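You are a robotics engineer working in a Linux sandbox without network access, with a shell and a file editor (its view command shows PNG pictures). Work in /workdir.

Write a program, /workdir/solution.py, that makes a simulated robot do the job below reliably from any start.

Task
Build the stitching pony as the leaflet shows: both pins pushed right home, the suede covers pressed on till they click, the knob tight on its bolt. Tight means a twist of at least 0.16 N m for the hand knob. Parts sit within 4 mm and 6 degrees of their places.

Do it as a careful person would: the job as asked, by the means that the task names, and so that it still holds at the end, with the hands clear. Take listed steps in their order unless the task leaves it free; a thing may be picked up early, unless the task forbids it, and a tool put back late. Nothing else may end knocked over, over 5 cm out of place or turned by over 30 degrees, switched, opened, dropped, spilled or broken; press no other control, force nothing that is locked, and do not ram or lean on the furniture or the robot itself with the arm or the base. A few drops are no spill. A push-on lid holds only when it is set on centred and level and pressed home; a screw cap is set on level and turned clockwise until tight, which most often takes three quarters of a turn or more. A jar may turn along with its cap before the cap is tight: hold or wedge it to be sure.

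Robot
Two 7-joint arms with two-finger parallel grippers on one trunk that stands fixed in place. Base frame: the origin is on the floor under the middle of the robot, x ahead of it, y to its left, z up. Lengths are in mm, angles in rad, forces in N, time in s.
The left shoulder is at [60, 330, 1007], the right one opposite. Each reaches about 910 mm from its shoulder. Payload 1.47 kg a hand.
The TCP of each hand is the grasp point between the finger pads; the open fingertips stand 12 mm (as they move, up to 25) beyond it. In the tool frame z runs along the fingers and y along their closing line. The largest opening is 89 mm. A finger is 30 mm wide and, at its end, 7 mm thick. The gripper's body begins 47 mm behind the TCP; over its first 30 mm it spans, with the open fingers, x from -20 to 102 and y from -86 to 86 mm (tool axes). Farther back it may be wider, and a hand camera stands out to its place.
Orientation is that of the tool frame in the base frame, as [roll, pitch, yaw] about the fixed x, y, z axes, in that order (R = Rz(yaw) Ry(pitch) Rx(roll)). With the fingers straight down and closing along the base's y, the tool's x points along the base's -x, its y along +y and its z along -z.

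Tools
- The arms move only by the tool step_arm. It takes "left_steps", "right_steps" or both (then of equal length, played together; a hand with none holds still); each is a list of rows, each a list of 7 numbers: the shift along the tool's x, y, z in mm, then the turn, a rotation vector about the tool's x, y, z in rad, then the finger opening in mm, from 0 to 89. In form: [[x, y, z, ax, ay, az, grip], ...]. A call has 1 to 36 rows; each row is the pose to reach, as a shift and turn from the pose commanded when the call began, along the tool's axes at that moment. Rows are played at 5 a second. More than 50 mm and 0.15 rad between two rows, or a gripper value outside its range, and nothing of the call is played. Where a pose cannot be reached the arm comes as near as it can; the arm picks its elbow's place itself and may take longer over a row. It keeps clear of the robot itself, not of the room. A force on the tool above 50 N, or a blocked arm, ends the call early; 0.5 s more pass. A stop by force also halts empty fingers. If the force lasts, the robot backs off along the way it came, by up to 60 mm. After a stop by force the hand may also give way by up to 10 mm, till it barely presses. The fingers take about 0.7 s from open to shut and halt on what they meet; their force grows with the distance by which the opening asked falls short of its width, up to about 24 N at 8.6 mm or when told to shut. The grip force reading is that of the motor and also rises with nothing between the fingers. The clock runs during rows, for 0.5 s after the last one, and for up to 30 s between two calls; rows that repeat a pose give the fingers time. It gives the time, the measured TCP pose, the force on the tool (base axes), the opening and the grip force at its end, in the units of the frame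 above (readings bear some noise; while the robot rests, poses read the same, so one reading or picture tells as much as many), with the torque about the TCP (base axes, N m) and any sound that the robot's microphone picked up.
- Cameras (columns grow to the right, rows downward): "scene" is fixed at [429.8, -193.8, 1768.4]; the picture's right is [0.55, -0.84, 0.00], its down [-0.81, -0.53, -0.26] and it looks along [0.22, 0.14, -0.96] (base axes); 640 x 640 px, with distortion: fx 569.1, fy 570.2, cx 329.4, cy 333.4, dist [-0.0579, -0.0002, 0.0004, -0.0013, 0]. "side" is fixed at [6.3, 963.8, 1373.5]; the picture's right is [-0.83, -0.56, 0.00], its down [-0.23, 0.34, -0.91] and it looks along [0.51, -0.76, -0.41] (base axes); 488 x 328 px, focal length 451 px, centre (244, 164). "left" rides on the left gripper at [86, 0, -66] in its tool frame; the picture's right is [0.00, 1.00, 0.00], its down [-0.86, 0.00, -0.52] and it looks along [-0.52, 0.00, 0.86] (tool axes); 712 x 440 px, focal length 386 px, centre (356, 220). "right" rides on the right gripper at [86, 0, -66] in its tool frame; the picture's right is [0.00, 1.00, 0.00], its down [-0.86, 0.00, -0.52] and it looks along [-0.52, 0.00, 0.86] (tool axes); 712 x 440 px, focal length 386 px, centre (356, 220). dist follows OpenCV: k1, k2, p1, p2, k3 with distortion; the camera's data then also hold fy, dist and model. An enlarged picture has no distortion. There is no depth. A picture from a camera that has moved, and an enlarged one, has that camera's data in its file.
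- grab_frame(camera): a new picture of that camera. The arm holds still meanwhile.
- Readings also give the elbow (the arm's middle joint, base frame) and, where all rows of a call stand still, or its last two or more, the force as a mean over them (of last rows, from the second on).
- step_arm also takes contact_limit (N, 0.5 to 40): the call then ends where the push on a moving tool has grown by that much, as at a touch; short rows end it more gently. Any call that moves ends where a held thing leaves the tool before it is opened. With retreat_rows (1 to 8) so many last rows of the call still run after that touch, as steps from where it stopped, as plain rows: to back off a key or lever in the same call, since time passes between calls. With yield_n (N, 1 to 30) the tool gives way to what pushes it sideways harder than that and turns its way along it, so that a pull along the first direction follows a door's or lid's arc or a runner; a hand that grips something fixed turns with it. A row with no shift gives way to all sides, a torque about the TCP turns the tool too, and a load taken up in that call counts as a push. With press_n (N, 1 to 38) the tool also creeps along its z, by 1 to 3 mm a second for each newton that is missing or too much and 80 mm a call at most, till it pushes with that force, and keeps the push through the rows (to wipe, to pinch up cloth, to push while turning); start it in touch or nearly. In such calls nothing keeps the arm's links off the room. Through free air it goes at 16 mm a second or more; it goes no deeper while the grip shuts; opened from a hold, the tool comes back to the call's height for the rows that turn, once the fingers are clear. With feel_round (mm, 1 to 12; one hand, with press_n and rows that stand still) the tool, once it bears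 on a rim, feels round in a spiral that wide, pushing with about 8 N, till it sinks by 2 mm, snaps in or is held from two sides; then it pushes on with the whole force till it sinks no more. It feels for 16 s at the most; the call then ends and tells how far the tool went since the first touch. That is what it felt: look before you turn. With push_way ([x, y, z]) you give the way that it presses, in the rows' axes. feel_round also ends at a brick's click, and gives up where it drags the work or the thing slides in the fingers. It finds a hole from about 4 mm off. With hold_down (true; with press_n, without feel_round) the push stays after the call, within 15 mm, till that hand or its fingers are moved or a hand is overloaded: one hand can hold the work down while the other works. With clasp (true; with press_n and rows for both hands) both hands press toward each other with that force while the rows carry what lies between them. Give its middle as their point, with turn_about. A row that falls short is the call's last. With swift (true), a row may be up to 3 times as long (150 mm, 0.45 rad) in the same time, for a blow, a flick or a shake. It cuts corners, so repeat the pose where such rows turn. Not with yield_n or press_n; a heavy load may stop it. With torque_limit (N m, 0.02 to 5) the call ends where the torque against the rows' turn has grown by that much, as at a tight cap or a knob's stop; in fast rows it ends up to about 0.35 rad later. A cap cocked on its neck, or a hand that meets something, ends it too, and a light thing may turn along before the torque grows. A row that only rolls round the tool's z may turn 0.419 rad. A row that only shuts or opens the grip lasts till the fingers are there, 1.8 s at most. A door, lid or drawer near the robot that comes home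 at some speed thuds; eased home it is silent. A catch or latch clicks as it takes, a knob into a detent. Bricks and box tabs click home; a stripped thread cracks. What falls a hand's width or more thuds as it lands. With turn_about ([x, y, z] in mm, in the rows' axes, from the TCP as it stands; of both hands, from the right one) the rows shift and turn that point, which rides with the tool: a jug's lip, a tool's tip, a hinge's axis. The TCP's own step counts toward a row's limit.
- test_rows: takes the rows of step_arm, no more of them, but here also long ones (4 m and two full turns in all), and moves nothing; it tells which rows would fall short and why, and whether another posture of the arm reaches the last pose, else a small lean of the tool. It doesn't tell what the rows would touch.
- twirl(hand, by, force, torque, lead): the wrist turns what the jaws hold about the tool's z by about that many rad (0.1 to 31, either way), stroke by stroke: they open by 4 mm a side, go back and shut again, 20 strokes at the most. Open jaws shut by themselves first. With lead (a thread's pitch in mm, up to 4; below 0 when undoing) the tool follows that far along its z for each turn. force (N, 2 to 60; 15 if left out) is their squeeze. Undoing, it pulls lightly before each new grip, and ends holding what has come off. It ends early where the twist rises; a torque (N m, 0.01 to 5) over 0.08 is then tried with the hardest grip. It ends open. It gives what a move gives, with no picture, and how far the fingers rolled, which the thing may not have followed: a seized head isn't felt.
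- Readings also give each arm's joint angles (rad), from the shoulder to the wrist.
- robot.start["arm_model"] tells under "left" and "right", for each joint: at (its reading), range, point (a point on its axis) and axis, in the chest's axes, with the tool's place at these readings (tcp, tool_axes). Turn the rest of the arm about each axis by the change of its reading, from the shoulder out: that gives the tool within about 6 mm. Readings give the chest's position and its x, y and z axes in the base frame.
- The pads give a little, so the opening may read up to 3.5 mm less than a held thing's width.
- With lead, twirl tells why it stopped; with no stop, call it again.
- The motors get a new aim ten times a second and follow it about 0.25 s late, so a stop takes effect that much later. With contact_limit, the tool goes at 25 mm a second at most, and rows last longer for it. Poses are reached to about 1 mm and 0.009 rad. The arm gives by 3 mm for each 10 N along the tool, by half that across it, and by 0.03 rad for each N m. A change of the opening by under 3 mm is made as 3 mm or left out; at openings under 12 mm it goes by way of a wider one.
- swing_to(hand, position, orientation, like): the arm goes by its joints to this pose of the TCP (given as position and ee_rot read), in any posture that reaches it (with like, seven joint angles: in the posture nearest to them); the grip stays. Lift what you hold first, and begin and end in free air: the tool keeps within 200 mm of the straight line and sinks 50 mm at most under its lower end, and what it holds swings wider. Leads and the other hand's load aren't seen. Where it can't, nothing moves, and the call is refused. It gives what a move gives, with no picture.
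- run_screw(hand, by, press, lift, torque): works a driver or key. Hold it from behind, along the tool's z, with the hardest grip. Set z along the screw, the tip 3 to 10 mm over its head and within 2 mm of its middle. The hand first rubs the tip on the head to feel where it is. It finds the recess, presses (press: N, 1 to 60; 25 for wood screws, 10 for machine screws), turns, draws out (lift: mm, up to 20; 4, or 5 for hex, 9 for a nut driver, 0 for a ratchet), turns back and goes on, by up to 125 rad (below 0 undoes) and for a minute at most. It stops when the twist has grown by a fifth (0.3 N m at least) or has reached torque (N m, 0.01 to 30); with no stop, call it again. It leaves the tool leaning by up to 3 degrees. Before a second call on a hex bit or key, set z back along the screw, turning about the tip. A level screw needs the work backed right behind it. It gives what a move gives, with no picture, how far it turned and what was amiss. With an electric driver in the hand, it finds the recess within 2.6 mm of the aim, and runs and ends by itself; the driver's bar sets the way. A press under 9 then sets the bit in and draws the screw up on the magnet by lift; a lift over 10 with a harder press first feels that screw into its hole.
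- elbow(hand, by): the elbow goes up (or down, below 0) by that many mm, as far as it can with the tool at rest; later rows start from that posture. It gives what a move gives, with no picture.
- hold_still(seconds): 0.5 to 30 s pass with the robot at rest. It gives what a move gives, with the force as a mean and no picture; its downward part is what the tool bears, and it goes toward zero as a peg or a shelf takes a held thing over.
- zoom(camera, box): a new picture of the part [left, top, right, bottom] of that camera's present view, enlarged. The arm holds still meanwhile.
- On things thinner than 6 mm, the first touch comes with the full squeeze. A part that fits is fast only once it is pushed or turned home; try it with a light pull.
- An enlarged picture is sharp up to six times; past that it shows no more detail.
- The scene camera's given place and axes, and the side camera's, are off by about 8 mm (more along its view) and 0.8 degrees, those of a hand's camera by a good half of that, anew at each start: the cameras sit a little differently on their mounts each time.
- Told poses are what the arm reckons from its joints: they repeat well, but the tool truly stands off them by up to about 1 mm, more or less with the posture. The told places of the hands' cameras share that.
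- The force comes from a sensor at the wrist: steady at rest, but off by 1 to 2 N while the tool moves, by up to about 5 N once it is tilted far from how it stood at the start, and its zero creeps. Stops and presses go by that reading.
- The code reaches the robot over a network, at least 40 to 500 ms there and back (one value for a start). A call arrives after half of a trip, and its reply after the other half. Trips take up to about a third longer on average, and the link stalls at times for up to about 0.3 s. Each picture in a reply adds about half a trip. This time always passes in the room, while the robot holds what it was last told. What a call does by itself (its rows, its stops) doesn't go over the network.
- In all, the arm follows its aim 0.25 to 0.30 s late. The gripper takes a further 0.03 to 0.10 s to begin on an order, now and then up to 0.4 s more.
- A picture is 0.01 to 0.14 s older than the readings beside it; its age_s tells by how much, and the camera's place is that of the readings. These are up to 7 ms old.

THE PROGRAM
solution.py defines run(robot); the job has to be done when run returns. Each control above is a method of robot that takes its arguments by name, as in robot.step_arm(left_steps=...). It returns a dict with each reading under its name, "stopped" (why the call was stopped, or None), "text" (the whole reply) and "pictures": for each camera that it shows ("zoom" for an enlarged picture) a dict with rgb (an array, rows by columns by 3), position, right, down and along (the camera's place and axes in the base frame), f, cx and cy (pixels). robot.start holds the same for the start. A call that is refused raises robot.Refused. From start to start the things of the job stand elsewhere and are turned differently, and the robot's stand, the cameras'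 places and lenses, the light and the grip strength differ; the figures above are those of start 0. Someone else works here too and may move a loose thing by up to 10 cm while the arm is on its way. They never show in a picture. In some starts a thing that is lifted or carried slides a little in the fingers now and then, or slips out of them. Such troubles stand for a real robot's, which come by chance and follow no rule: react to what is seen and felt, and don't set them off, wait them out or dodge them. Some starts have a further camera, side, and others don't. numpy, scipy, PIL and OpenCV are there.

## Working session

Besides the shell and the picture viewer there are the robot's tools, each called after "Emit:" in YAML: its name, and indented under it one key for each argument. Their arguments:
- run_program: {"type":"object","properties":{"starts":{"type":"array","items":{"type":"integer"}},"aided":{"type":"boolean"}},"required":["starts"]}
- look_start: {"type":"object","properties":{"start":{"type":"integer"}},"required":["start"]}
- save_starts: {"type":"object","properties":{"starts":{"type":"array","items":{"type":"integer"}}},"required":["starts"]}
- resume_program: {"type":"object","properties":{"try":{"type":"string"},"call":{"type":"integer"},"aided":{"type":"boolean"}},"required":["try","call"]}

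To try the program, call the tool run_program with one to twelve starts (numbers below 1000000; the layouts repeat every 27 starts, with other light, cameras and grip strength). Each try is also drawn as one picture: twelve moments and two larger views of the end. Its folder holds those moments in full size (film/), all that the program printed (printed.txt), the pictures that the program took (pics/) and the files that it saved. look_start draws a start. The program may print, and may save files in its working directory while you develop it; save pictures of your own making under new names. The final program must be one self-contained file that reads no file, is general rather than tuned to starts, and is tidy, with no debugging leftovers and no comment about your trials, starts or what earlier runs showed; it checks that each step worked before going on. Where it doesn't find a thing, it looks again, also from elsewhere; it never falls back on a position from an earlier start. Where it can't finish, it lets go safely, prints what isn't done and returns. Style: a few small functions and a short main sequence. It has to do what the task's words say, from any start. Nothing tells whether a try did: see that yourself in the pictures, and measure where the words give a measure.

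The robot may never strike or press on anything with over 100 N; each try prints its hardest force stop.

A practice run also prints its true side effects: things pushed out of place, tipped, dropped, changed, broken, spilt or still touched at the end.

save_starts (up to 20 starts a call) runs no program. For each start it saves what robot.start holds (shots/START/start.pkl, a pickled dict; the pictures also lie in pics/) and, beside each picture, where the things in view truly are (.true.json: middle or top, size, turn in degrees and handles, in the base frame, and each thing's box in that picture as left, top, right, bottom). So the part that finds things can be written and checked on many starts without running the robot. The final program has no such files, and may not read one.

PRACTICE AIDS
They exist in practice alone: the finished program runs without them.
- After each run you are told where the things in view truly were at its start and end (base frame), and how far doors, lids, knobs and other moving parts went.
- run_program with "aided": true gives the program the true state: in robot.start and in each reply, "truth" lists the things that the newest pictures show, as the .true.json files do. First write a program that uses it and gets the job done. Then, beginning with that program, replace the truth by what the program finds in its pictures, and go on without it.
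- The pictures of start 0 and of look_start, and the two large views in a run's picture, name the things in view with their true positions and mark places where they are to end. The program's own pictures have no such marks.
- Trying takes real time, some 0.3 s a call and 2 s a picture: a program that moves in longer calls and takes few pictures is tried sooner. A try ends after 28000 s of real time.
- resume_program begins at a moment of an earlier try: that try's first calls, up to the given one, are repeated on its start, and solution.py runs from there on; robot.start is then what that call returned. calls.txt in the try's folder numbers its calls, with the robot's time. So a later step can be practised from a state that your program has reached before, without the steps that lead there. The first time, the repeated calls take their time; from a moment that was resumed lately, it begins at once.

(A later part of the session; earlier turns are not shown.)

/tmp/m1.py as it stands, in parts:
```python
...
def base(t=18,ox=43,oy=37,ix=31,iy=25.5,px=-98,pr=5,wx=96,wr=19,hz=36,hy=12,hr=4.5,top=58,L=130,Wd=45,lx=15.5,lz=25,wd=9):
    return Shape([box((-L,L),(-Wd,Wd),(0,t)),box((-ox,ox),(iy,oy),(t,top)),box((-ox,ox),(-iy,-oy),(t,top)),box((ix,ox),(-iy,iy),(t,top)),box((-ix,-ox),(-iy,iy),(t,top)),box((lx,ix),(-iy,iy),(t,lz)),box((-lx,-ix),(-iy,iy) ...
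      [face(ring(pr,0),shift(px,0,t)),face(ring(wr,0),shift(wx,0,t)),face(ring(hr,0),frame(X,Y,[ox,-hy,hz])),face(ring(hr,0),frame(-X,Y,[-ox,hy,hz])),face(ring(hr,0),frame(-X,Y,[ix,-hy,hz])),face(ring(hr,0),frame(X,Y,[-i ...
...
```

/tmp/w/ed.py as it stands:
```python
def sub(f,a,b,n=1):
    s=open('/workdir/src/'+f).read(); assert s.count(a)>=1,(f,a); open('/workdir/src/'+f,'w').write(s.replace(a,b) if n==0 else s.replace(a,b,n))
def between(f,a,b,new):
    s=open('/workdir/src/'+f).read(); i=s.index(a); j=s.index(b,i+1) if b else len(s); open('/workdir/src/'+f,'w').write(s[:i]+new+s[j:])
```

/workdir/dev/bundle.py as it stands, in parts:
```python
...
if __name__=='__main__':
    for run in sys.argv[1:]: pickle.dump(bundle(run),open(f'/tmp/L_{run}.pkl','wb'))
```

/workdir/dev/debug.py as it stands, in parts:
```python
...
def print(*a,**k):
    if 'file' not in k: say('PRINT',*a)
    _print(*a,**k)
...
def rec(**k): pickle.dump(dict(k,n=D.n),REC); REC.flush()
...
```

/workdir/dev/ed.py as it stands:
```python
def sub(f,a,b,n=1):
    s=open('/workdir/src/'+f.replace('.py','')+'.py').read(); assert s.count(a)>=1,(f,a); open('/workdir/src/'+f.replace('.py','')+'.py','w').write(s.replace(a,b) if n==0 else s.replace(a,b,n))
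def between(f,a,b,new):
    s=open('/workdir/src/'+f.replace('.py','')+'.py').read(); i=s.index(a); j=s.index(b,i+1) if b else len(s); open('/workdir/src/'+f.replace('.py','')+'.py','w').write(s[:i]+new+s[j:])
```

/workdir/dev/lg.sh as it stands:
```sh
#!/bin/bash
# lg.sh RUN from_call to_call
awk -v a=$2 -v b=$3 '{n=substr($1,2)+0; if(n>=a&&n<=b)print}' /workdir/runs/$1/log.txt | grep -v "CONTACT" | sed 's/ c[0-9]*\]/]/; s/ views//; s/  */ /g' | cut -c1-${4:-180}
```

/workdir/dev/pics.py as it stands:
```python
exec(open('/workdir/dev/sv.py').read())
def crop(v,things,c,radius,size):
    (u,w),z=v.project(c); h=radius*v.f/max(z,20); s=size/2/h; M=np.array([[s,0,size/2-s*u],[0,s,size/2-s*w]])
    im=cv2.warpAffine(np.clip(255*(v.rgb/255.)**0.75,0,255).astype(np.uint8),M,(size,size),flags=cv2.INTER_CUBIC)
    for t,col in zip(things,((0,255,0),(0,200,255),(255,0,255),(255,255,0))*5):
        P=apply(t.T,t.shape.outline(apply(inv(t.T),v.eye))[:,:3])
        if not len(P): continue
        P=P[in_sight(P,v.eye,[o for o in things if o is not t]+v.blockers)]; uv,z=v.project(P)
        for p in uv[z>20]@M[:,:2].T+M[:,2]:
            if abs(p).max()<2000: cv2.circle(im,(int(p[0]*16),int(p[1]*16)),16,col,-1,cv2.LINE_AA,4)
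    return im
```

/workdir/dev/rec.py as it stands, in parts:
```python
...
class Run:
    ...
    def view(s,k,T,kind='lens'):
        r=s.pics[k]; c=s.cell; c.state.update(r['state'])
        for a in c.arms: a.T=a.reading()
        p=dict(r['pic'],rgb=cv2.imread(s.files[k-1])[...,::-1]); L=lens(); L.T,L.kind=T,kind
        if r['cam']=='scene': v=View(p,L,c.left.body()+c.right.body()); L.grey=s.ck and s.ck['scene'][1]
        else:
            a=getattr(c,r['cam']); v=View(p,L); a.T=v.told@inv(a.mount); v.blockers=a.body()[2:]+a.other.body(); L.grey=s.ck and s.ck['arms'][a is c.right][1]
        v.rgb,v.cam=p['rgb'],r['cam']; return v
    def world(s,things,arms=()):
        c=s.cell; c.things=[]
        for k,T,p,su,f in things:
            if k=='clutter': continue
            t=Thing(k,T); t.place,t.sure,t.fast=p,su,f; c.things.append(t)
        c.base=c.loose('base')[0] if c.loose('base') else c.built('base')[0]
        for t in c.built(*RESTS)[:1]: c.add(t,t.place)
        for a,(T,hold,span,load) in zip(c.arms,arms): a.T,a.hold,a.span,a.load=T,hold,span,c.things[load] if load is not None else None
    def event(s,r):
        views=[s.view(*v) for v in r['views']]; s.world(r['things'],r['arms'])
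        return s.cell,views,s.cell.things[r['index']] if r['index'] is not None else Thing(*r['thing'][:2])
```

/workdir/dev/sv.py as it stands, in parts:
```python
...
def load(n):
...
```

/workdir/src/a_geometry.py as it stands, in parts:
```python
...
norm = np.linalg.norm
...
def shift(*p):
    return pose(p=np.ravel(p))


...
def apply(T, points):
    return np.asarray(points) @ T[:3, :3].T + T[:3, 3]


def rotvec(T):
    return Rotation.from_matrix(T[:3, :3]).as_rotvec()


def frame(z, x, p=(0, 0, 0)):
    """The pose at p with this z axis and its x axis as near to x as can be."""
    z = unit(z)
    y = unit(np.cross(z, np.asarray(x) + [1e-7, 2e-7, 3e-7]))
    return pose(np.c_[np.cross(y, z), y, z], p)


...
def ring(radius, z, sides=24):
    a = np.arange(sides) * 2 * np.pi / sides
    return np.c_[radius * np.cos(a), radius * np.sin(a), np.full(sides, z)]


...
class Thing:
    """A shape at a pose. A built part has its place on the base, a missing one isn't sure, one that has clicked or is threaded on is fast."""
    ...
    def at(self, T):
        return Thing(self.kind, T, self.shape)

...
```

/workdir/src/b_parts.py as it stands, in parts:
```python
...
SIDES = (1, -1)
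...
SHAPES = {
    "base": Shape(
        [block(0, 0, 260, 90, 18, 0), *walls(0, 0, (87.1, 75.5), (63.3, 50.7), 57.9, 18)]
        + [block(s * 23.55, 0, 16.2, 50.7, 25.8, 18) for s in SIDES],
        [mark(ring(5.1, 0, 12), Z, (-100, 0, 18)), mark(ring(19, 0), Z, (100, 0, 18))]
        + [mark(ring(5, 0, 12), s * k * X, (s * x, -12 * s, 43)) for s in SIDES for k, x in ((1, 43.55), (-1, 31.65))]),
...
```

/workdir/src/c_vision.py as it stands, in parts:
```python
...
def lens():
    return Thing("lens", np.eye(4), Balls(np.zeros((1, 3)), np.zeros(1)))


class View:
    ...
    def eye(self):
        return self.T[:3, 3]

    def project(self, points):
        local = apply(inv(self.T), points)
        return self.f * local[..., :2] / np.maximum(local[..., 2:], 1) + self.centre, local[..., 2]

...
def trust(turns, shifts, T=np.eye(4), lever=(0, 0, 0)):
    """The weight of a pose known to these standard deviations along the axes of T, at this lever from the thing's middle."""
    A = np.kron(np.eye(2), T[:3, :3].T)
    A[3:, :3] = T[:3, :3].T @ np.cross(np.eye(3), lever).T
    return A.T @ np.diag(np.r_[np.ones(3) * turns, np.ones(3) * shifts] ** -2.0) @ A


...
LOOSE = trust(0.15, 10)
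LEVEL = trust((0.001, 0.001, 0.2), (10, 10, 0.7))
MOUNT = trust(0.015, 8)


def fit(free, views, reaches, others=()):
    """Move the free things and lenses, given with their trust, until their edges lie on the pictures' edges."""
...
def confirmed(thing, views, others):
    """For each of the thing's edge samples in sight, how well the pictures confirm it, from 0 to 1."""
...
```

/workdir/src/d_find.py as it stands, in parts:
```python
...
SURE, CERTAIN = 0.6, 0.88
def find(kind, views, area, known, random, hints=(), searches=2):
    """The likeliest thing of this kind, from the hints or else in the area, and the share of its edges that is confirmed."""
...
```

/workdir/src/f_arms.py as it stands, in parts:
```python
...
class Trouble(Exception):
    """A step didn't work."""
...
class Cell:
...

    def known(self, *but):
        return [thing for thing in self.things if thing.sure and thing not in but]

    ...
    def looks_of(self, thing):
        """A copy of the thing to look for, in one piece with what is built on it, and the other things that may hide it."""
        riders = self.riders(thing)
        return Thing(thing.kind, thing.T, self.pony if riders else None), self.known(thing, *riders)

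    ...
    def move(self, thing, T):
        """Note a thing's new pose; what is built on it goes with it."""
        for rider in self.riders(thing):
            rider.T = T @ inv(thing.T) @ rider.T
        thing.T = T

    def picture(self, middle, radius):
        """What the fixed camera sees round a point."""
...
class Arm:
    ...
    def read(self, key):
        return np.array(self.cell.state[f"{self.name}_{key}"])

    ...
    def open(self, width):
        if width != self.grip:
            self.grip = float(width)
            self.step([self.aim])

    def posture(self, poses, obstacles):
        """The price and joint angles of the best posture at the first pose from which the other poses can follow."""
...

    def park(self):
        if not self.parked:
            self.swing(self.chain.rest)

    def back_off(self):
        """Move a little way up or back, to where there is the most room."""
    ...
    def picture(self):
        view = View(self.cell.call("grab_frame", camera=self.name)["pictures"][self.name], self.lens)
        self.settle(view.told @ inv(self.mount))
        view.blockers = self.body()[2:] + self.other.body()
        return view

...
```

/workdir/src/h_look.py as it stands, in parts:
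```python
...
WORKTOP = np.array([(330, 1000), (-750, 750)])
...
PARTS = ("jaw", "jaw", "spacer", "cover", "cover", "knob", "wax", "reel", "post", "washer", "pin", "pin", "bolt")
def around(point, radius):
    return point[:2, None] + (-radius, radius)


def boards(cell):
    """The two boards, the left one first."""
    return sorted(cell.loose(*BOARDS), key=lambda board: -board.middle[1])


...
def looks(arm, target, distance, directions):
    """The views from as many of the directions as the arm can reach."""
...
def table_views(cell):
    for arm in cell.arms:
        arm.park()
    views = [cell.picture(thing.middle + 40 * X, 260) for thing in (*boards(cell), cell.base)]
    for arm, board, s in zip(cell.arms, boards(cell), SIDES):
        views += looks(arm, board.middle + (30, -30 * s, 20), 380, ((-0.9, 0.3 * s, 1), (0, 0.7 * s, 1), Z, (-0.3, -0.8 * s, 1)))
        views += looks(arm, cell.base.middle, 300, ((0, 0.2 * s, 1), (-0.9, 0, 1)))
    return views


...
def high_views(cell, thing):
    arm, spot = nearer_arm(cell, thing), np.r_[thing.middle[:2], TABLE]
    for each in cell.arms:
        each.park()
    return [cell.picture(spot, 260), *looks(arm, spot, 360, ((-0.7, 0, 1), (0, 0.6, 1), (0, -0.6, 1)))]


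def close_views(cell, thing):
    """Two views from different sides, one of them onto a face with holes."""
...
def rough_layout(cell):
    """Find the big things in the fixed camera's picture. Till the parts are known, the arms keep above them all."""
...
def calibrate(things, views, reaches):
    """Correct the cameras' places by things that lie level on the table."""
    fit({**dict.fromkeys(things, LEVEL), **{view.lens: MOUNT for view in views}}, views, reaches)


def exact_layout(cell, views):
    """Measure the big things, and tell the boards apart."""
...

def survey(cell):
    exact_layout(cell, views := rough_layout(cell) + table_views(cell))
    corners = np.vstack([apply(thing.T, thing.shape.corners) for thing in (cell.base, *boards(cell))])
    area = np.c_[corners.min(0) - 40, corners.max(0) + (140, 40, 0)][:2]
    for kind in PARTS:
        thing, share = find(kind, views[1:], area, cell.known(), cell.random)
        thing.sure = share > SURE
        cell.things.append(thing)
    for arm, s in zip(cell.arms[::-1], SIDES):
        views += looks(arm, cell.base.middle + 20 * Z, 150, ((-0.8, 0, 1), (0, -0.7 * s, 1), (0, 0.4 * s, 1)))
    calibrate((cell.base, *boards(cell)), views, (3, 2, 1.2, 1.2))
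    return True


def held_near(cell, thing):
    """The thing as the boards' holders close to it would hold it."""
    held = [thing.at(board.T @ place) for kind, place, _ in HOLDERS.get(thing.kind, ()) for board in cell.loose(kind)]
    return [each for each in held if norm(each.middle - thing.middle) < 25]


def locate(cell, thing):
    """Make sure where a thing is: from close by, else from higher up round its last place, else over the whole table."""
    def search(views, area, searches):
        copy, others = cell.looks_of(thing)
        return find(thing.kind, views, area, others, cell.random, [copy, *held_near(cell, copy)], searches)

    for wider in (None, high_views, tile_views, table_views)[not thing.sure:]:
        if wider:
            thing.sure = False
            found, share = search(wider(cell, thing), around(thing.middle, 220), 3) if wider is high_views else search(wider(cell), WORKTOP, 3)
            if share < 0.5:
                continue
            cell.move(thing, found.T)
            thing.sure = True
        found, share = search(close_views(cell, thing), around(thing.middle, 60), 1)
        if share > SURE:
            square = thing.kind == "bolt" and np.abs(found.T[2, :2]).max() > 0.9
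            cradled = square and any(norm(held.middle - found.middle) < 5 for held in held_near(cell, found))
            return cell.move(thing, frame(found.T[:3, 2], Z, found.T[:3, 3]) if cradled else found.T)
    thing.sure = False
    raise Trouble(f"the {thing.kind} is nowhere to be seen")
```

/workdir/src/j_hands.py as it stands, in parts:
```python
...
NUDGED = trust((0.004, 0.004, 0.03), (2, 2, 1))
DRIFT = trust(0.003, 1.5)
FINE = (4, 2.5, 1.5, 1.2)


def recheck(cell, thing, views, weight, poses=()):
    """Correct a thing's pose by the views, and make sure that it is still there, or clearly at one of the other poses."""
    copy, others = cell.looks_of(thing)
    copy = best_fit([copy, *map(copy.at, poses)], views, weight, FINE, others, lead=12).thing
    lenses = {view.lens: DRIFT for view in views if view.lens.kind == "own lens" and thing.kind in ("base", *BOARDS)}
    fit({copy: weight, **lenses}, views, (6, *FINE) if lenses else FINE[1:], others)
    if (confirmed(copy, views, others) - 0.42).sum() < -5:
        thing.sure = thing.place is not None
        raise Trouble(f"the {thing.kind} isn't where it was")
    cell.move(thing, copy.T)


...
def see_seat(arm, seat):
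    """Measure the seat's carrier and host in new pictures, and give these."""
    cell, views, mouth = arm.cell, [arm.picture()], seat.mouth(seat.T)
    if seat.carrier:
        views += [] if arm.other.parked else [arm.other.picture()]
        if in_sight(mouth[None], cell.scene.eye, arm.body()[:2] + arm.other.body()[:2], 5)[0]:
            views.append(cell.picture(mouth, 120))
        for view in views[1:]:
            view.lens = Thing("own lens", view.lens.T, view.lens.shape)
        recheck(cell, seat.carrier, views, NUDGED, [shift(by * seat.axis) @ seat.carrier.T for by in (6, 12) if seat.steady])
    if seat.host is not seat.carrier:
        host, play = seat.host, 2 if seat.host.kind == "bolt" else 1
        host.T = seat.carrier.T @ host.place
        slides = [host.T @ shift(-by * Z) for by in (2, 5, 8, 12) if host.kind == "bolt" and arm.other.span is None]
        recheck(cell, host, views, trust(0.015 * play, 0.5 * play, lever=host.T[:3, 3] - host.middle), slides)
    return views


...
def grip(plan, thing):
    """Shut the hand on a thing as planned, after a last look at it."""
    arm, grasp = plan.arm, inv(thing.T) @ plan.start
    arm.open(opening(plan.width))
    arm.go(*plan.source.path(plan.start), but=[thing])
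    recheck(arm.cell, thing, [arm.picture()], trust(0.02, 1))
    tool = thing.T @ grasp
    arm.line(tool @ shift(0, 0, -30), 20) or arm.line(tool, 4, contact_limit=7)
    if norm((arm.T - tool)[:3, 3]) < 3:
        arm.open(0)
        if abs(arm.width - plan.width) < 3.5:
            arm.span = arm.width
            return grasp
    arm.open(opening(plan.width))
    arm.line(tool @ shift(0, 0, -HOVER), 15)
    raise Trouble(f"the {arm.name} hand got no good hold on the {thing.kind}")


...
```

```bash
cd /workdir; cat > /tmp/h5.py <<'EOF'
exec(open('/workdir/dev/rec.py').read())
import sys
np.set_printoptions(precision=2,suppress=True,linewidth=200)
for run in sys.argv[1:]:
    R=Run(run); ck=min((pickle.load(open(f,'rb')) for f in glob.glob(f'runs/{run}/ck*.pkl')),key=lambda c:c['n'])
    L={'left':ck['arms'][0][0],'right':ck['arms'][1][0],'scene':ck['scene'][0]}
    ks=[k for k,r in R.pics.items() if r['n']<=ck['n']]
    views=[R.view(k,L[R.pics[k]['cam']]) for k in ks]; R.world(ck['things']); c=R.cell
    print(run,ck['n'])
    for v,k in zip(views,ks):
        ms=[confirmed(t,[v],c.known(t)) for t in (c.base,*boards(c))]
        print('  ',R.pics[k]['n'],v.cam[0],int(norm(v.eye-c.base.middle)),' '.join(f'{m[5:].mean():.2f}/{len(m)-5}' if len(m)>5 else '-' for m in ms),end=' |')
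    print()
EOF
OMP_NUM_THREADS=1 OPENBLAS_NUM_THREADS=1 python3 /tmp/h5.py 043_start357 043_start461 043_start449
```

```text
043_start357 54
   3 s 1423 0.91/667 0.79/537 0.90/312 |   4 s 1423 0.91/368 0.82/537 - |   5 s 1423 0.93/545 - 0.91/312 |   6 s 1423 0.93/667 0.87/294 0.96/120 |   9 l 500 0.91/549 0.86/398 0.83/28 |   11 l 560 0.87/699 0.85/366 0.82/277 |   13 l 461 0.92/691 0.86/421 0.81/75 |   15 l 348 0.83/213 0.85/467 - |   18 l 380 0.89/580 0.84/205 0.89/333 |   20 l 378 0.93/730 0.83/201 0.90/62 |   24 r 499 0.82/611 0.64/18 0.60/298 |   26 r 557 0.79/725 0.63/318 0.71/335 |   28 r 458 0.88/554 - 0.87/303 |   30 r 335 0.67/275 - 0.53/366 |   32 r 381 0.79/616 0.77/353 0.87/125 |   34 r 375 0.84/677 0.79/291 0.63/111 |   37 r 169 0.90/487 0.76/32 0.94/21 |   41 r 170 0.57/453 0.64/176 - |   43 r 172 0.77/512 - 0.53/143 |   48 l 172 0.93/570 0.97/9 - |   51 l 175 0.93/532 - 0.86/308 |   54 l 177 0.93/440 0.87/54 - |
043_start461 51
   3 s 1106 0.92/725 0.84/532 0.88/360 |   4 s 1106 0.94/419 0.87/532 - |   5 s 1106 0.90/548 - 0.83/360 |   6 s 1106 0.92/725 0.89/311 0.97/105 |   8 l 529 0.71/624 0.77/360 1.00/3 |   10 l 579 0.92/563 0.87/412 0.88/247 |   12 l 478 0.87/612 0.89/434 0.77/39 |   14 l 365 0.54/74 0.80/480 - |   16 l 385 0.83/630 0.75/286 0.84/342 |   18 l 382 0.89/676 0.84/320 0.75/56 |   22 r 485 0.86/725 0.84/6 0.82/223 |   24 r 540 0.91/595 0.81/339 0.85/271 |   26 r 448 0.91/629 0.86/73 0.89/294 |   28 r 340 0.82/221 - 0.91/345 |   30 r 376 0.82/629 0.63/464 0.66/200 |   32 r 383 0.89/673 0.86/75 0.85/217 |   34 r 172 0.12/571 - 0.81/34 |   37 r 171 0.11/512 0.68/260 - |   40 r 173 0.12/488 - 0.81/109 |   46 l 175 0.12/596 - - |   48 l 211 0.10/620 - 0.54/299 |   51 l 175 0.07/403 0.64/65 - |
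043_start449 52
   3 s 1180 0.93/657 0.86/554 0.82/437 |   4 s 1180 0.96/212 0.83/554 - |   5 s 1180 0.93/265 - 0.81/437 |   6 s 1180 0.94/657 0.81/253 0.76/187 |   9 l 519 0.90/622 0.86/357 0.85/10 |   11 l 569 0.88/501 0.80/318 0.88/223 |   13 l 468 0.90/650 0.86/428 0.83/54 |   15 l 355 0.85/139 0.78/483 - |   17 l 384 0.87/629 0.78/307 0.90/357 |   19 l 381 0.93/676 0.84/313 0.93/50 |   23 r 494 0.90/705 0.92/25 0.84/284 |   25 r 550 0.84/607 0.86/291 0.78/276 |   27 r 455 0.89/601 0.86/66 0.91/309 |   29 r 333 0.91/325 - 0.92/360 |   31 r 377 0.89/629 0.90/388 0.93/130 |   33 r 379 0.95/676 0.83/312 0.92/38 |   36 r 173 0.09/552 0.66/57 - |   38 r 172 0.09/455 0.78/176 - |   40 r 173 0.05/495 - 0.80/92 |   46 l 174 0.09/565 0.94/7 - |   49 l 173 0.07/548 - 0.74/231 |   52 l 176 0.09/458 0.78/81 - |
```

```bash
cd /workdir; cat > /tmp/h6.py <<'EOF'
exec(open('/workdir/dev/rec.py').read())
import sys
np.set_printoptions(precision=2,suppress=True,linewidth=200)
run=sys.argv[1]
R=Run(run); ck=min((pickle.load(open(f,'rb')) for f in glob.glob(f'runs/{run}/ck*.pkl')),key=lambda c:c['n'])
L0={'left':ck['arms'][0][0],'right':ck['arms'][1][0],'scene':ck['scene'][0]}
ks=[k for k,r in R.pics.items() if r['n']<=ck['n']]
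views=[R.view(k,np.eye(4)) for k in ks]; R.world(ck['things']); c=R.cell
L={k:lens() for k in L0}
for v in views: v.lens=L[v.cam]
B=pickle.load(open(f'/tmp/L_{run}.pkl','rb'))
def rep(tag):
    print(tag,' '.join(f'{np.concatenate([confirmed(t,[v],c.known(t))[5:] for t in (c.base,*boards(c))]).mean():.2f}' for v in views if v.cam=='right'),[ (k,np.degrees(rotvec(L[k].T)),L[k].T[:3,3]) for k in ('right',)])
T0=[t.T for t in c.things]
def reset(src):
    for k in L: L[k].T=src[k]
    for t,T in zip(c.things,T0): t.T=T
reset(L0); rep('survey')
reset(B); rep('bundle')
for reaches in ((3,2,1.2,1.2),(8,6,4,3,2,1.2,1.2)):
    reset(L0); calibrate((c.base,*boards(c)),views,reaches); rep(str(reaches))
reset(L0)
for v in views:
    if v.cam=='right':
        v.lens=Thing('own lens',L0['right'],L['right'].shape); fit({**{t:trust(1e-4,0.01) for t in (c.base,*boards(c))},v.lens:trust(0.01,4)},[v],(6,4,2.5,1.5,1.2))
        print(np.degrees(rotvec(v.lens.T)),v.lens.T[:3,3],f'{np.concatenate([confirmed(t,[v],c.known(t))[5:] for t in (c.base,*boards(c))]).mean():.2f}',v.f)
EOF
OMP_NUM_THREADS=1 OPENBLAS_NUM_THREADS=1 python3 /tmp/h6.py 043_start357; grep -h '"f"\|focal' runs/043_start357/pics/000_right.json | head -3; cat runs/043_start357/pics/000_right.json | head -30 | tr -d '\n ' | cut -c1-600
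```

```text
survey 0.74 0.73 0.87 0.59 0.79 0.80 0.89 0.59 0.72 [('right', array([ 0.81,  0.08, -0.5 ]), array([ 2.71,  3.08, -1.7 ]))]
bundle 0.56 0.65 0.54 0.48 0.59 0.51 0.47 0.35 0.66 [('right', array([ 0.62,  0.12, -0.68]), array([ 1.08,  2.25, -2.7 ]))]
(3, 2, 1.2, 1.2) 0.74 0.74 0.85 0.60 0.79 0.77 0.89 0.59 0.75 [('right', array([ 0.77,  0.07, -0.45]), array([ 2.71,  3.07, -1.45]))]
(8, 6, 4, 3, 2, 1.2, 1.2) 0.74 0.75 0.86 0.60 0.80 0.79 0.89 0.59 0.73 [('right', array([ 0.77,  0.07, -0.5 ]), array([ 2.7 ,  3.03, -1.68]))]
[ 0.62  0.04 -0.42] [ 3.7   1.41 -3.9 ] 0.87 386.4
[ 0.6  -0.07 -0.54] [ 4.12  0.81 -4.31] 0.83 386.4
[ 0.73  0.07 -0.44] [ 2.91  2.1  -2.41] 0.91 386.4
[ 0.6   0.09 -0.41] [ 2.52  3.91 -0.24] 0.87 386.4
[ 0.67  0.07 -0.45] [ 3.14  2.4  -2.5 ] 0.82 386.4
[ 0.74  0.13 -0.56] [ 2.34  1.91 -2.74] 0.89 386.4
[ 0.58  0.23 -0.51] [ 2.39  2.51 -1.86] 0.92 386.4
[ 0.51  0.1  -0.4 ] [ 2.05  0.2  -3.25] 0.85 386.4
[ 0.37  0.19 -0.48] [ 1.9   1.71 -0.77] 0.89 386.4
{"position": [331.6, -198.3, 1155.7], "right": [-0.0036, 1.0, 0.0001], "down": [0.8555, 0.003, 0.5179], "along": [0.5179, 0.0019, -0.8555], "f": 386.4, "cx": 356.0, "cy": 220.0, "age_s": 0.029}
{"position":[331.6,-198.3,1155.7],"right":[-0.0036,1.0,0.0001],"down":[0.8555,0.003,0.5179],"along":[0.5179,0.0019,-0.8555],"f":386.4,"cx":356.0,"cy":220.0,"age_s":0.029}
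```

```bash
cd /workdir; sed -n 183,239p src/d_find.py; cat > /tmp/h7.py <<'EOF'
exec(open('/workdir/dev/rec.py').read())
import sys
np.set_printoptions(precision=1,suppress=True,linewidth=200)
def tru(truth,t):
    c=[np.array(x['centre']) for x in truth if NAMES.get(x['name'])==t.kind]
    if not c: return np.full(3,np.nan)
    m=apply(t.T,SHAPES[t.kind].middle); return m-min(c,key=lambda p:norm(p-m))
for run in sys.argv[1:]:
    R=Run(run)
    for r in R.recs:
        if r['what']=='find' and len(r['views'])<=2 and r['n']>R.ck['n']*0+45 and r['share']<0.69 and R.pics[r['views'][0][0]]['cam']!='scene':
            cell,views,t=R.event(r)
            me=min(cell.things,key=lambda x:(x.kind!=t.kind,norm(x.T[:3,3]-t.T[:3,3])))
            copy,others=cell.looks_of(me); copy.T=t.T
            for v in views: v.lens=Thing('own lens',v.lens.T,v.lens.shape); v.lens.grey=R.ck['arms'][v.cam=='right'][1]
            s0=confirmed(copy,views,others).mean(); e0=norm(tru(r['truth'],copy))
            fit({copy:LOOSE,**{v.lens:DRIFT for v in views}},views,FINE,others)
            print(run[:3],run[9:],r['n'],t.kind,len(views),f"{r['share']:.2f} ({s0:.2f}) err {e0:.1f} -> {confirmed(copy,views,others).mean():.2f} err {norm(tru(r['truth'],copy)):.1f}",flush=True)
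EOF
export OMP_NUM_THREADS=1 OPENBLAS_NUM_THREADS=1; python3 /tmp/h7.py $(ls runs | grep -E "^(043|040)_") > /tmp/o1.txt & python3 /tmp/h7.py $(ls runs | grep -E "^(042|041)_") > /tmp/o2.txt; wait; cat /tmp/o1.txt /tmp/o2.txt | sort -k6 | head -70
```

```text
def candidates(kind, views, area, known, random):
    """A few likely poses for a thing of this kind in the area: random guesses that have climbed to where they look best."""
    clues = Clues(kind, views, known, np.r_[np.mean(area, axis=1), TABLE])
    poses = guesses(kind, clues.spots(area, 12000, random), random)
    for share, count in ((1, 120), (2, 40), (3, 12)):
        blur = clues.shape.radius**0.5 / share
        clues.focus(blur)
        poses = clues.best(poses, count, 2 * blur)
        for _ in range(10):
            tries = jiggled(kind, poses, 0.7 * blur, random)
            poses = tries[12 * np.arange(len(poses)) + clues.likeness(tries).reshape(-1, 12).argmax(1)]
    return clues.best(poses, 3, 4 * blur)


def lookalikes(thing):
    """The thing as it is, and turned or slid in the ways that leave its outline nearly the same."""
    turns = {"spacer": (X, X / 2, -X / 2), "jaw": (Z,), "cover": (X,), "knob": (X, Z / 6), "wax": (X,), "bolt": (Z / 4,),
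             "base": (Z,), "board": (Z / 2,)}.get(thing.kind, ())
    slides = (-7, 7) if thing.kind in ("jaw", "pin", "bolt", "post") else ()
    centre = thing.shape.middle * (Z if thing.kind == "jaw" else 1)
    return [thing.at(thing.T @ T) for T in [turn(np.pi * way, centre) for way in (0 * Z, *turns)] + [shift(by * Z) for by in slides]]


def coloured(thing, views, others):
    """Whether the pictures show a part's colour where it is thought to be. The post shines too much to tell."""
    points, odds = apply(thing.T, sketches(thing.kind)[0, :3, 64:].T), [np.zeros(1)]
    for view in views:
        pixels, depth = view.project(points)
        u, v = (pixels[view.covers(pixels) & (depth > 20) & in_sight(points, view.eye, [*others, *view.blockers])] / 2).astype(int).T
        odds.append(colour_map(view, thing.kind)[v, u] / 255)
    return thing.kind not in RESTS or thing.kind == "post" or np.concatenate(odds).mean() > 0.12


def refine(guesses, views, known, random):
    """The best match on or near one of the guesses at a thing."""
    kind = guesses[0].kind
    weight, reaches = LOOSE if kind in RESTS else LEVEL, np.array([1, 0.6, 0.35, 0.2]) * SHAPES[kind].radius ** 0.5
    thing = best_fit([thing for thing in guesses if coloured(thing, views, known)] or guesses, views, weight, reaches[:3], known).thing
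    thing, share, _ = match = best_fit(lookalikes(thing), views, weight, reaches[kind != "board":], known)
    if kind in RESTS and 0.4 < share and (share < 0.8 or len(views) < 3):
        poses = np.array([each.T for each in (lookalikes(thing) if len(views) < 3 else [thing])])
        match = best_fit(list(map(thing.at, jiggled(kind, poses, 4, random))), views, weight, reaches[1:], known)
    return match if coloured(match.thing, views, known) else Match(match.thing, 0, -np.inf)


SURE, CERTAIN = 0.6, 0.88


def find(kind, views, area, known, random, hints=(), searches=2):
    """The likeliest thing of this kind, from the hints or else in the area, and the share of its edges that is confirmed."""
    shape, best = hints[0].shape if hints else None, refine(hints, views, known, random) if hints else None
    for search in range(searches):
        if best and best.share > (CERTAIN if kind in RESTS and search == 0 else SURE):
            break
        match = refine([Thing(kind, T, shape) for T in candidates(kind, views, area, known, random)], views, known, random)
        best = match if not best or match.evidence > best.evidence + 2 else best
    return best.thing, best.share
041 34 742 cover 2 0.00 (0.09) err 274.0 -> 0.09 err 273.8
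041 34 878 cover 2 0.00 (0.27) err 205.8 -> 0.26 err 205.5
041 34 451 cover 2 0.00 (0.37) err 419.3 -> 0.37 err 419.5
041 34 802 cover 2 0.00 (0.44) err 379.7 -> 0.48 err 379.6
041 34 931 cover 2 0.00 (0.44) err 404.5 -> 0.44 err 404.0
040 4 1020 post 2 0.00 (0.50) err 331.6 -> 0.50 err 331.4
041 200 375 cover 2 0.00 (0.53) err 219.9 -> 0.53 err 219.9
041 34 410 cover 2 0.00 (0.65) err 177.6 -> 0.66 err 175.5
040 4 912 post 2 0.00 (0.73) err 3.4 -> 0.86 err 1.7
040 4 1061 post 2 0.00 (0.84) err 3.3 -> 0.91 err 3.8
040 4 984 post 2 0.00 (0.86) err 1.3 -> 0.88 err 1.0
042 112 302 base 2 0.04 (0.04) err 364.0 -> 0.05 err 365.2
041 34 818 cover 2 0.39 (0.39) err 528.6 -> 0.39 err 528.6
041 34 469 cover 2 0.42 (0.42) err 582.2 -> 0.43 err 581.7
041 34 621 cover 2 0.45 (0.45) err 581.3 -> 0.46 err 581.1
041 34 486 cover 2 0.45 (0.45) err 586.9 -> 0.47 err 586.7
041 34 535 cover 2 0.46 (0.46) err 581.9 -> 0.47 err 581.8
041 34 572 cover 2 0.48 (0.48) err 572.9 -> 0.49 err 572.9
041 34 992 base 2 0.48 (0.48) err 8.4 -> 0.48 err 8.5
041 34 944 cover 2 0.49 (0.49) err 616.5 -> 0.48 err 616.4
040 4 943 post 2 0.50 (0.50) err 331.4 -> 0.50 err 331.3
040 6 387 cover 2 0.51 (0.51) err 98.1 -> 0.52 err 98.5
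041 172 692 wax 2 0.54 (0.54) err 14.4 -> 0.55 err 14.2
043 357 541 base 2 0.58 (0.58) err 1.5 -> 0.82 err 2.0
043 357 557 base 2 0.59 (0.59) err 1.9 -> 0.82 err 2.1
042 141 255 base 2 0.60 (0.60) err 1.3 -> 0.71 err 0.9
042 141 214 base 2 0.61 (0.61) err 1.4 -> 0.71 err 1.3
041 34 959 cover 2 0.62 (0.62) err 1.1 -> 0.63 err 1.1
042 141 152 base 2 0.62 (0.62) err 1.2 -> 0.71 err 1.1
043 357 666 base 2 0.62 (0.63) err 0.6 -> 0.77 err 1.2
042 141 201 base 2 0.63 (0.63) err 1.4 -> 0.72 err 0.9
042 141 177 base 2 0.63 (0.63) err 1.6 -> 0.68 err 1.2
043 357 593 knob 2 0.63 (0.63) err 3.2 -> 0.65 err 3.7
043 357 87 spacer 2 0.63 (0.63) err 4.0 -> 0.95 err 3.6
043 357 532 knob 2 0.63 (0.63) err 5.8 -> 0.67 err 4.6
043 357 788 wax 2 0.64 (0.64) err 1.1 -> 0.90 err 2.7
042 141 139 base 2 0.64 (0.64) err 1.2 -> 0.66 err 0.9
043 357 876 reel 2 0.64 (0.64) err 1.8 -> 0.84 err 3.6
041 34 767 cover 2 0.64 (0.64) err 3.4 -> 0.93 err 0.7
040 4 275 pin 2 0.64 (0.64) err 6.8 -> 0.65 err 7.5
042 141 165 base 2 0.65 (0.65) err 1.4 -> 0.72 err 0.9
041 57 398 bolt 2 0.65 (0.65) err 3.9 -> 0.66 err 4.2
041 256 797 reel 2 0.66 (0.66) err 0.5 -> 0.84 err 1.5
042 141 189 base 2 0.66 (0.66) err 1.4 -> 0.68 err 1.4
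042 141 227 base 2 0.66 (0.66) err 2.1 -> 0.72 err 1.2
042 141 242 base 2 0.67 (0.67) err 1.6 -> 0.72 err 1.1
043 357 588 knob 2 0.67 (0.67) err 3.9 -> 0.86 err 3.4
043 491 673 knob 2 0.68 (0.68) err 0.9 -> 0.72 err 0.9
043 357 682 knob 2 0.68 (0.68) err 2.7 -> 0.67 err 2.0
041 34 773 bolt 2 0.68 (0.68) err 3.7 -> 0.68 err 3.9
043 357 302 pin 2 0.68 (0.68) err 3.8 -> 0.76 err 3.3
043 461 849 reel 2 0.68 (0.68) err 5.6 -> 0.69 err 4.6
```

```bash
cd /workdir; cat > /tmp/e4.py <<'EOF'
exec(open('dev/ed.py').read())
sub('c_vision','''    def project(self, points):''','''    def loosen(self):
        """Give this view a lens of its own, for the arm's error in this posture."""
        self.lens = Thing("own lens", self.lens.T, self.lens.shape)

    def project(self, points):''')
sub('c_vision','''MOUNT = trust(0.015, 8)
''','''MOUNT = trust(0.015, 8)
DRIFT = trust(0.003, 1.5)
FINE = (4, 2.5, 1.5, 1.2)
''')
sub('j_hands','''DRIFT = trust(0.003, 1.5)
FINE = (4, 2.5, 1.5, 1.2)
''','')
sub('j_hands','''            view.lens = Thing("own lens", view.lens.T, view.lens.shape)
''','''            view.loosen()
''')
sub('j_hands','''    recheck(arm.cell, thing, [arm.picture()], trust(0.02, 1))
''','''    view = arm.picture()
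    recheck(arm.cell, thing, [view], trust(0.02, 1), [shift(view.T[:3, :3] @ way) @ thing.T for way in ring(4.5, 0, 6)])
''')
sub('f_arms','''    def known(self, *but):''','''    def park(self):
        for arm in self.arms:
            arm.park()

    def known(self, *but):''')
sub('h_look','''    for arm in cell.arms:
        arm.park()
''','''    cell.park()
''',0)
sub('h_look','''    for each in cell.arms:
        each.park()
''','''    cell.park()
''')
sub('z_main','''    for arm in cell.arms:
        arm.park()
''','''    cell.park()
''')
between('h_look','def survey(','def held_near(','''def survey(cell, repeats=2):
    """Find all things and calibrate the cameras; once more if the base has been moved meanwhile."""
    exact_layout(cell, views := rough_layout(cell) + table_views(cell))
    corners = np.vstack([apply(thing.T, thing.shape.corners) for thing in (cell.base, *boards(cell))])
    area, close = np.c_[corners.min(0) - 40, corners.max(0) + (140, 40, 0)][:2], []
    for kind in PARTS:
        thing, share = find(kind, views[1:], area, cell.known(), cell.random)
        thing.sure = share > SURE
        cell.things.append(thing)
    for arm, s in zip(cell.arms[::-1], SIDES):
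        close += looks(arm, cell.base.middle + 20 * Z, 150, ((-0.8, 0, 1), (0, -0.7 * s, 1), (0, 0.4 * s, 1)))
    calibrate((cell.base, *boards(cell)), views + close, (3, 2, 1.2, 1.2))
    if repeats and confirmed(cell.base, close, cell.known()).mean() < 0.6:
        cell.park()
        survey(cell, repeats - 1)
    return True


''')
between('h_look','def locate(',None,'''def agreement(thing, views, others):
    """The share of the thing's edges that is confirmed if each view may have been taken from a little aside."""
    for view in views:
        view.loosen()
    fit({(copy := thing.at(thing.T)): LOOSE, **{view.lens: DRIFT for view in views}}, views, FINE, others)
    return confirmed(copy, views, others).mean()


def locate(cell, thing):
    """Make sure where a thing is: from close by, else from higher up round its last place, else over the whole table."""
    def search(views, area, searches):
        copy, others = cell.looks_of(thing)
        found, share = find(thing.kind, views, area, others, cell.random, [copy, *held_near(cell, copy)], searches)
        return found, agreement(found, views, others) - 0.03 if 0.45 < share < SURE and len(views) == 2 else share

    for wider in (None, high_views, tile_views, table_views)[not thing.sure:]:
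        if wider:
            thing.sure = False
            found, share = search(wider(cell, thing), around(thing.middle, 220), 3) if wider is high_views else search(wider(cell), WORKTOP, 3)
            if share < 0.5:
                continue
            cell.move(thing, found.T)
            thing.sure = True
        found, share = search(close_views(cell, thing), around(thing.middle, 60), 1)
        if share > SURE:
            square = thing.kind == "bolt" and np.abs(found.T[2, :2]).max() > 0.9
            cradled = square and any(norm(held.middle - found.middle) < 5 for held in held_near(cell, found))
            return cell.move(thing, frame(found.T[:3, 2], Z, found.T[:3, 3]) if cradled else found.T)
    thing.sure = False
    raise Trouble(f"the {thing.kind} is nowhere to be seen")
''')
EOF
python3 /tmp/e4.py; grep -n "cell.park\|arm.park" src/*.py | head -20; bash dev/lg.sh 043_start449 150 262 150 | grep -v "recheck base" | head -60
```

```text
src/f_arms.py:38:            arm.park()
src/h_look.py:36:    cell.park()
src/h_look.py:48:    cell.park()
src/h_look.py:58:    cell.park()
src/h_look.py:77:    cell.park()
src/h_look.py:121:        cell.park()
src/z_main.py:37:        elif not arm.parked:
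src/z_main.py:42:            arm.park()
src/z_main.py:43:    cell.park()
[152 268s] load jaw tool d [-0.1 -0. -0.6] r [-0. -0.1 0. ] share 0.85/448 3 true[-0.9 0.4 0.5]
[157 274s] recheck jaw d[ 0.2 0.2 -0.4] r[-0.3 -0.1 0.5] share 0.86/567 3 true[-0.3 0.1 0.1]
[157 274s] rest jaw short 0.8 fast False
[157 274s] checkpoint 157
[157 274s] INSTALL jaw
[157 274s] LOCATE jaw
[167 292s] find jaw [750.3 295.6 844.5] up [-0.01, 0.0, 1.0] 0.87 2 true[ 0.3 -0.4 0.5]
[167 292s] grip jaw left price 3.7 w 16 z [0.86, -0.07, -0.5] -> [0.87, 0.0, -0.5] local [ 0. -28.7 117.9]
[170 302s] recheck jaw d[0.3 0.5 0.6] r[ 0.1 -0. 0. ] share 0.80/256 1 true[0.6 0. 1. ]
[173 307s] width 17.3 F [0.9 0.4 0.7]
[175 310s] load jaw tool d [-1.4 -0.8 0.3] r [-0.1 -0.3 -0.1] share 0.65/260 1 true[0.1 1. 0.3]
[175 310s] PUT jaw
[182 321s] load jaw tool d [-2.4 -0.8 -0.8] r [-0.1 -1.4 -0.1] share 0.70/400 2 true[-1.4 1.4 -0.1]
[185 324s] load jaw tool d [ 0.2 -0. 0. ] r [-0. 0.1 -0. ] share 0.75/452 2 true[-1.3 0.9 -0.4]
[187 330s] push 6 short 47.9 side [ 0.9 -0.6 -0. ] F [ 1.4 -0.9 0.8] w 17.3
[190 331s] load jaw tool d [-0.1 0. -0.2] r [-0. -0.4 0. ] share 0.77/472 2 true[-1.3 1. 0.1]
[192 336s] push 6 short 48.1 side [ 0.8 0.1 -0. ] F [ 1.5 -1. 1.3] w 17.3
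[195 337s] load jaw tool d [-0.3 0. -0.8] r [-0. -0.8 -0. ] share 0.72/475 2 true[-2.3 0.8 0.2]
[197 342s] push 6 short 48.4 side [ 0.9 0.1 -0. ] F [ 1.5 -1.1 1.1] w 17.3
[200 343s] load jaw tool d [-0.2 0. -0.1] r [-0. -0.4 0. ] share 0.76/475 2 true[-1.4 0.7 0.5]
[202 348s] push 6 short 48.5 side [ 1. -0.3 -0. ] F [ 1.4 -0.9 1.2] w 17.3
[205 349s] load jaw tool d [-0.3 0. -0.2] r [-0. -0.5 0. ] share 0.74/474 2 true[-1.7 1.1 1.1]
[207 354s] push 6 short 48.3 side [ 0.5 -0.1 -0. ] F [ 1.2 -1. 1.3] w 17.3
[210 355s] load jaw tool d [-0.4 0. -0.3] r [-0. -0.6 0. ] share 0.74/472 2 true[-1.8 1.2 0.9]
[212 360s] push 6 short 48.1 side [ 0.6 -0.3 -0. ] F [ 1.1 -0.9 1.5] w 17.3
[215 361s] load jaw tool d [-0.2 0. -0.1] r [-0. -0.3 0. ] share 0.72/473 2 true[-1.9 1.4 0.4]
[217 366s] push 6 short 48.3 side [ 0.6 -0.2 -0. ] F [ 1.2 -0.7 1.1] w 17.3
[220 368s] load jaw tool d [-0. 0. -0.3] r [-0. -0.2 0. ] share 0.75/476 2 true[-1.5 1.4 0.3]
[222 373s] push 6 short 48.6 side [ 0.6 -0.2 -0. ] F [ 1.2 -0.9 1.2] w 17.3
[225 374s] load jaw tool d [-0.1 0. 0. ] r [-0. -0.2 0. ] share 0.75/472 2 true[-1.3 1.1 0.7]
[227 379s] push 6 short 48.2 side [ 0.2 -0.1 -0. ] F [ 1. -0.8 1.6] w 17.3
[230 380s] load jaw tool d [ 0. 0. -0.1] r [-0. -0. 0.] share 0.74/477 2 true[-1.6 0.7 1. ]
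[232 386s] push 6 short 48.4 side [ 0.5 -0.5 -0. ] F [ 1.1 -0.7 1.3] w 17.3
[235 387s] load jaw tool d [-0.4 0. -0.1] r [-0. -0.5 0. ] share 0.74/473 2 true[-1.8 0.3 0.6]
[237 394s] push 6 short 31.9 side [ 0. -0.3 -0. ] F [ 1. -0.9 1. ] w 17.3
[240 395s] load jaw tool d [0.1 0. 0.1] r [-0. 0.1 0. ] share 0.74/484 2 true[-1.6 0.7 1.1]
[242 401s] push 6 short 31.8 side [-0.8 -0.2 0. ] F [1.3 0. 1.1] w 17.3
[245 402s] load jaw tool d [0. 0.5 2.2] r [-0. 0.5 -0. ] share 0.81/473 2 true[ 0.4 -0.1 0. ]
[247 408s] push 6 short 29.9 side [-1.1 -0.8 0. ] F [ 0.3 -1. 0.3] w 17.3
[249 412s] PRINT Starting this step afresh: the jaw doesn't go in
[249 412s] CLEAR_HANDS
[253 423s] SET_DOWN
[253 423s] PUT jaw STAGE [743.8 213.9 748.4] up[ 0. -0. 1.]
[256 428s] REFUSED swing_to was refused: it found no way there; nothing moved
[262 435s] recheck jaw board d[-0.8 -1.5 0.1] r[-0.1 -0. -0.4] share 0.85/563 2 true[-0.3 -0.3 -0. ]
[262 435s] load jaw tool d [-0.3 -0. -0.4] r [-0. -0.2 -0. ] share 0.75/362 2 true[-0.5 -0. -0.2]
```

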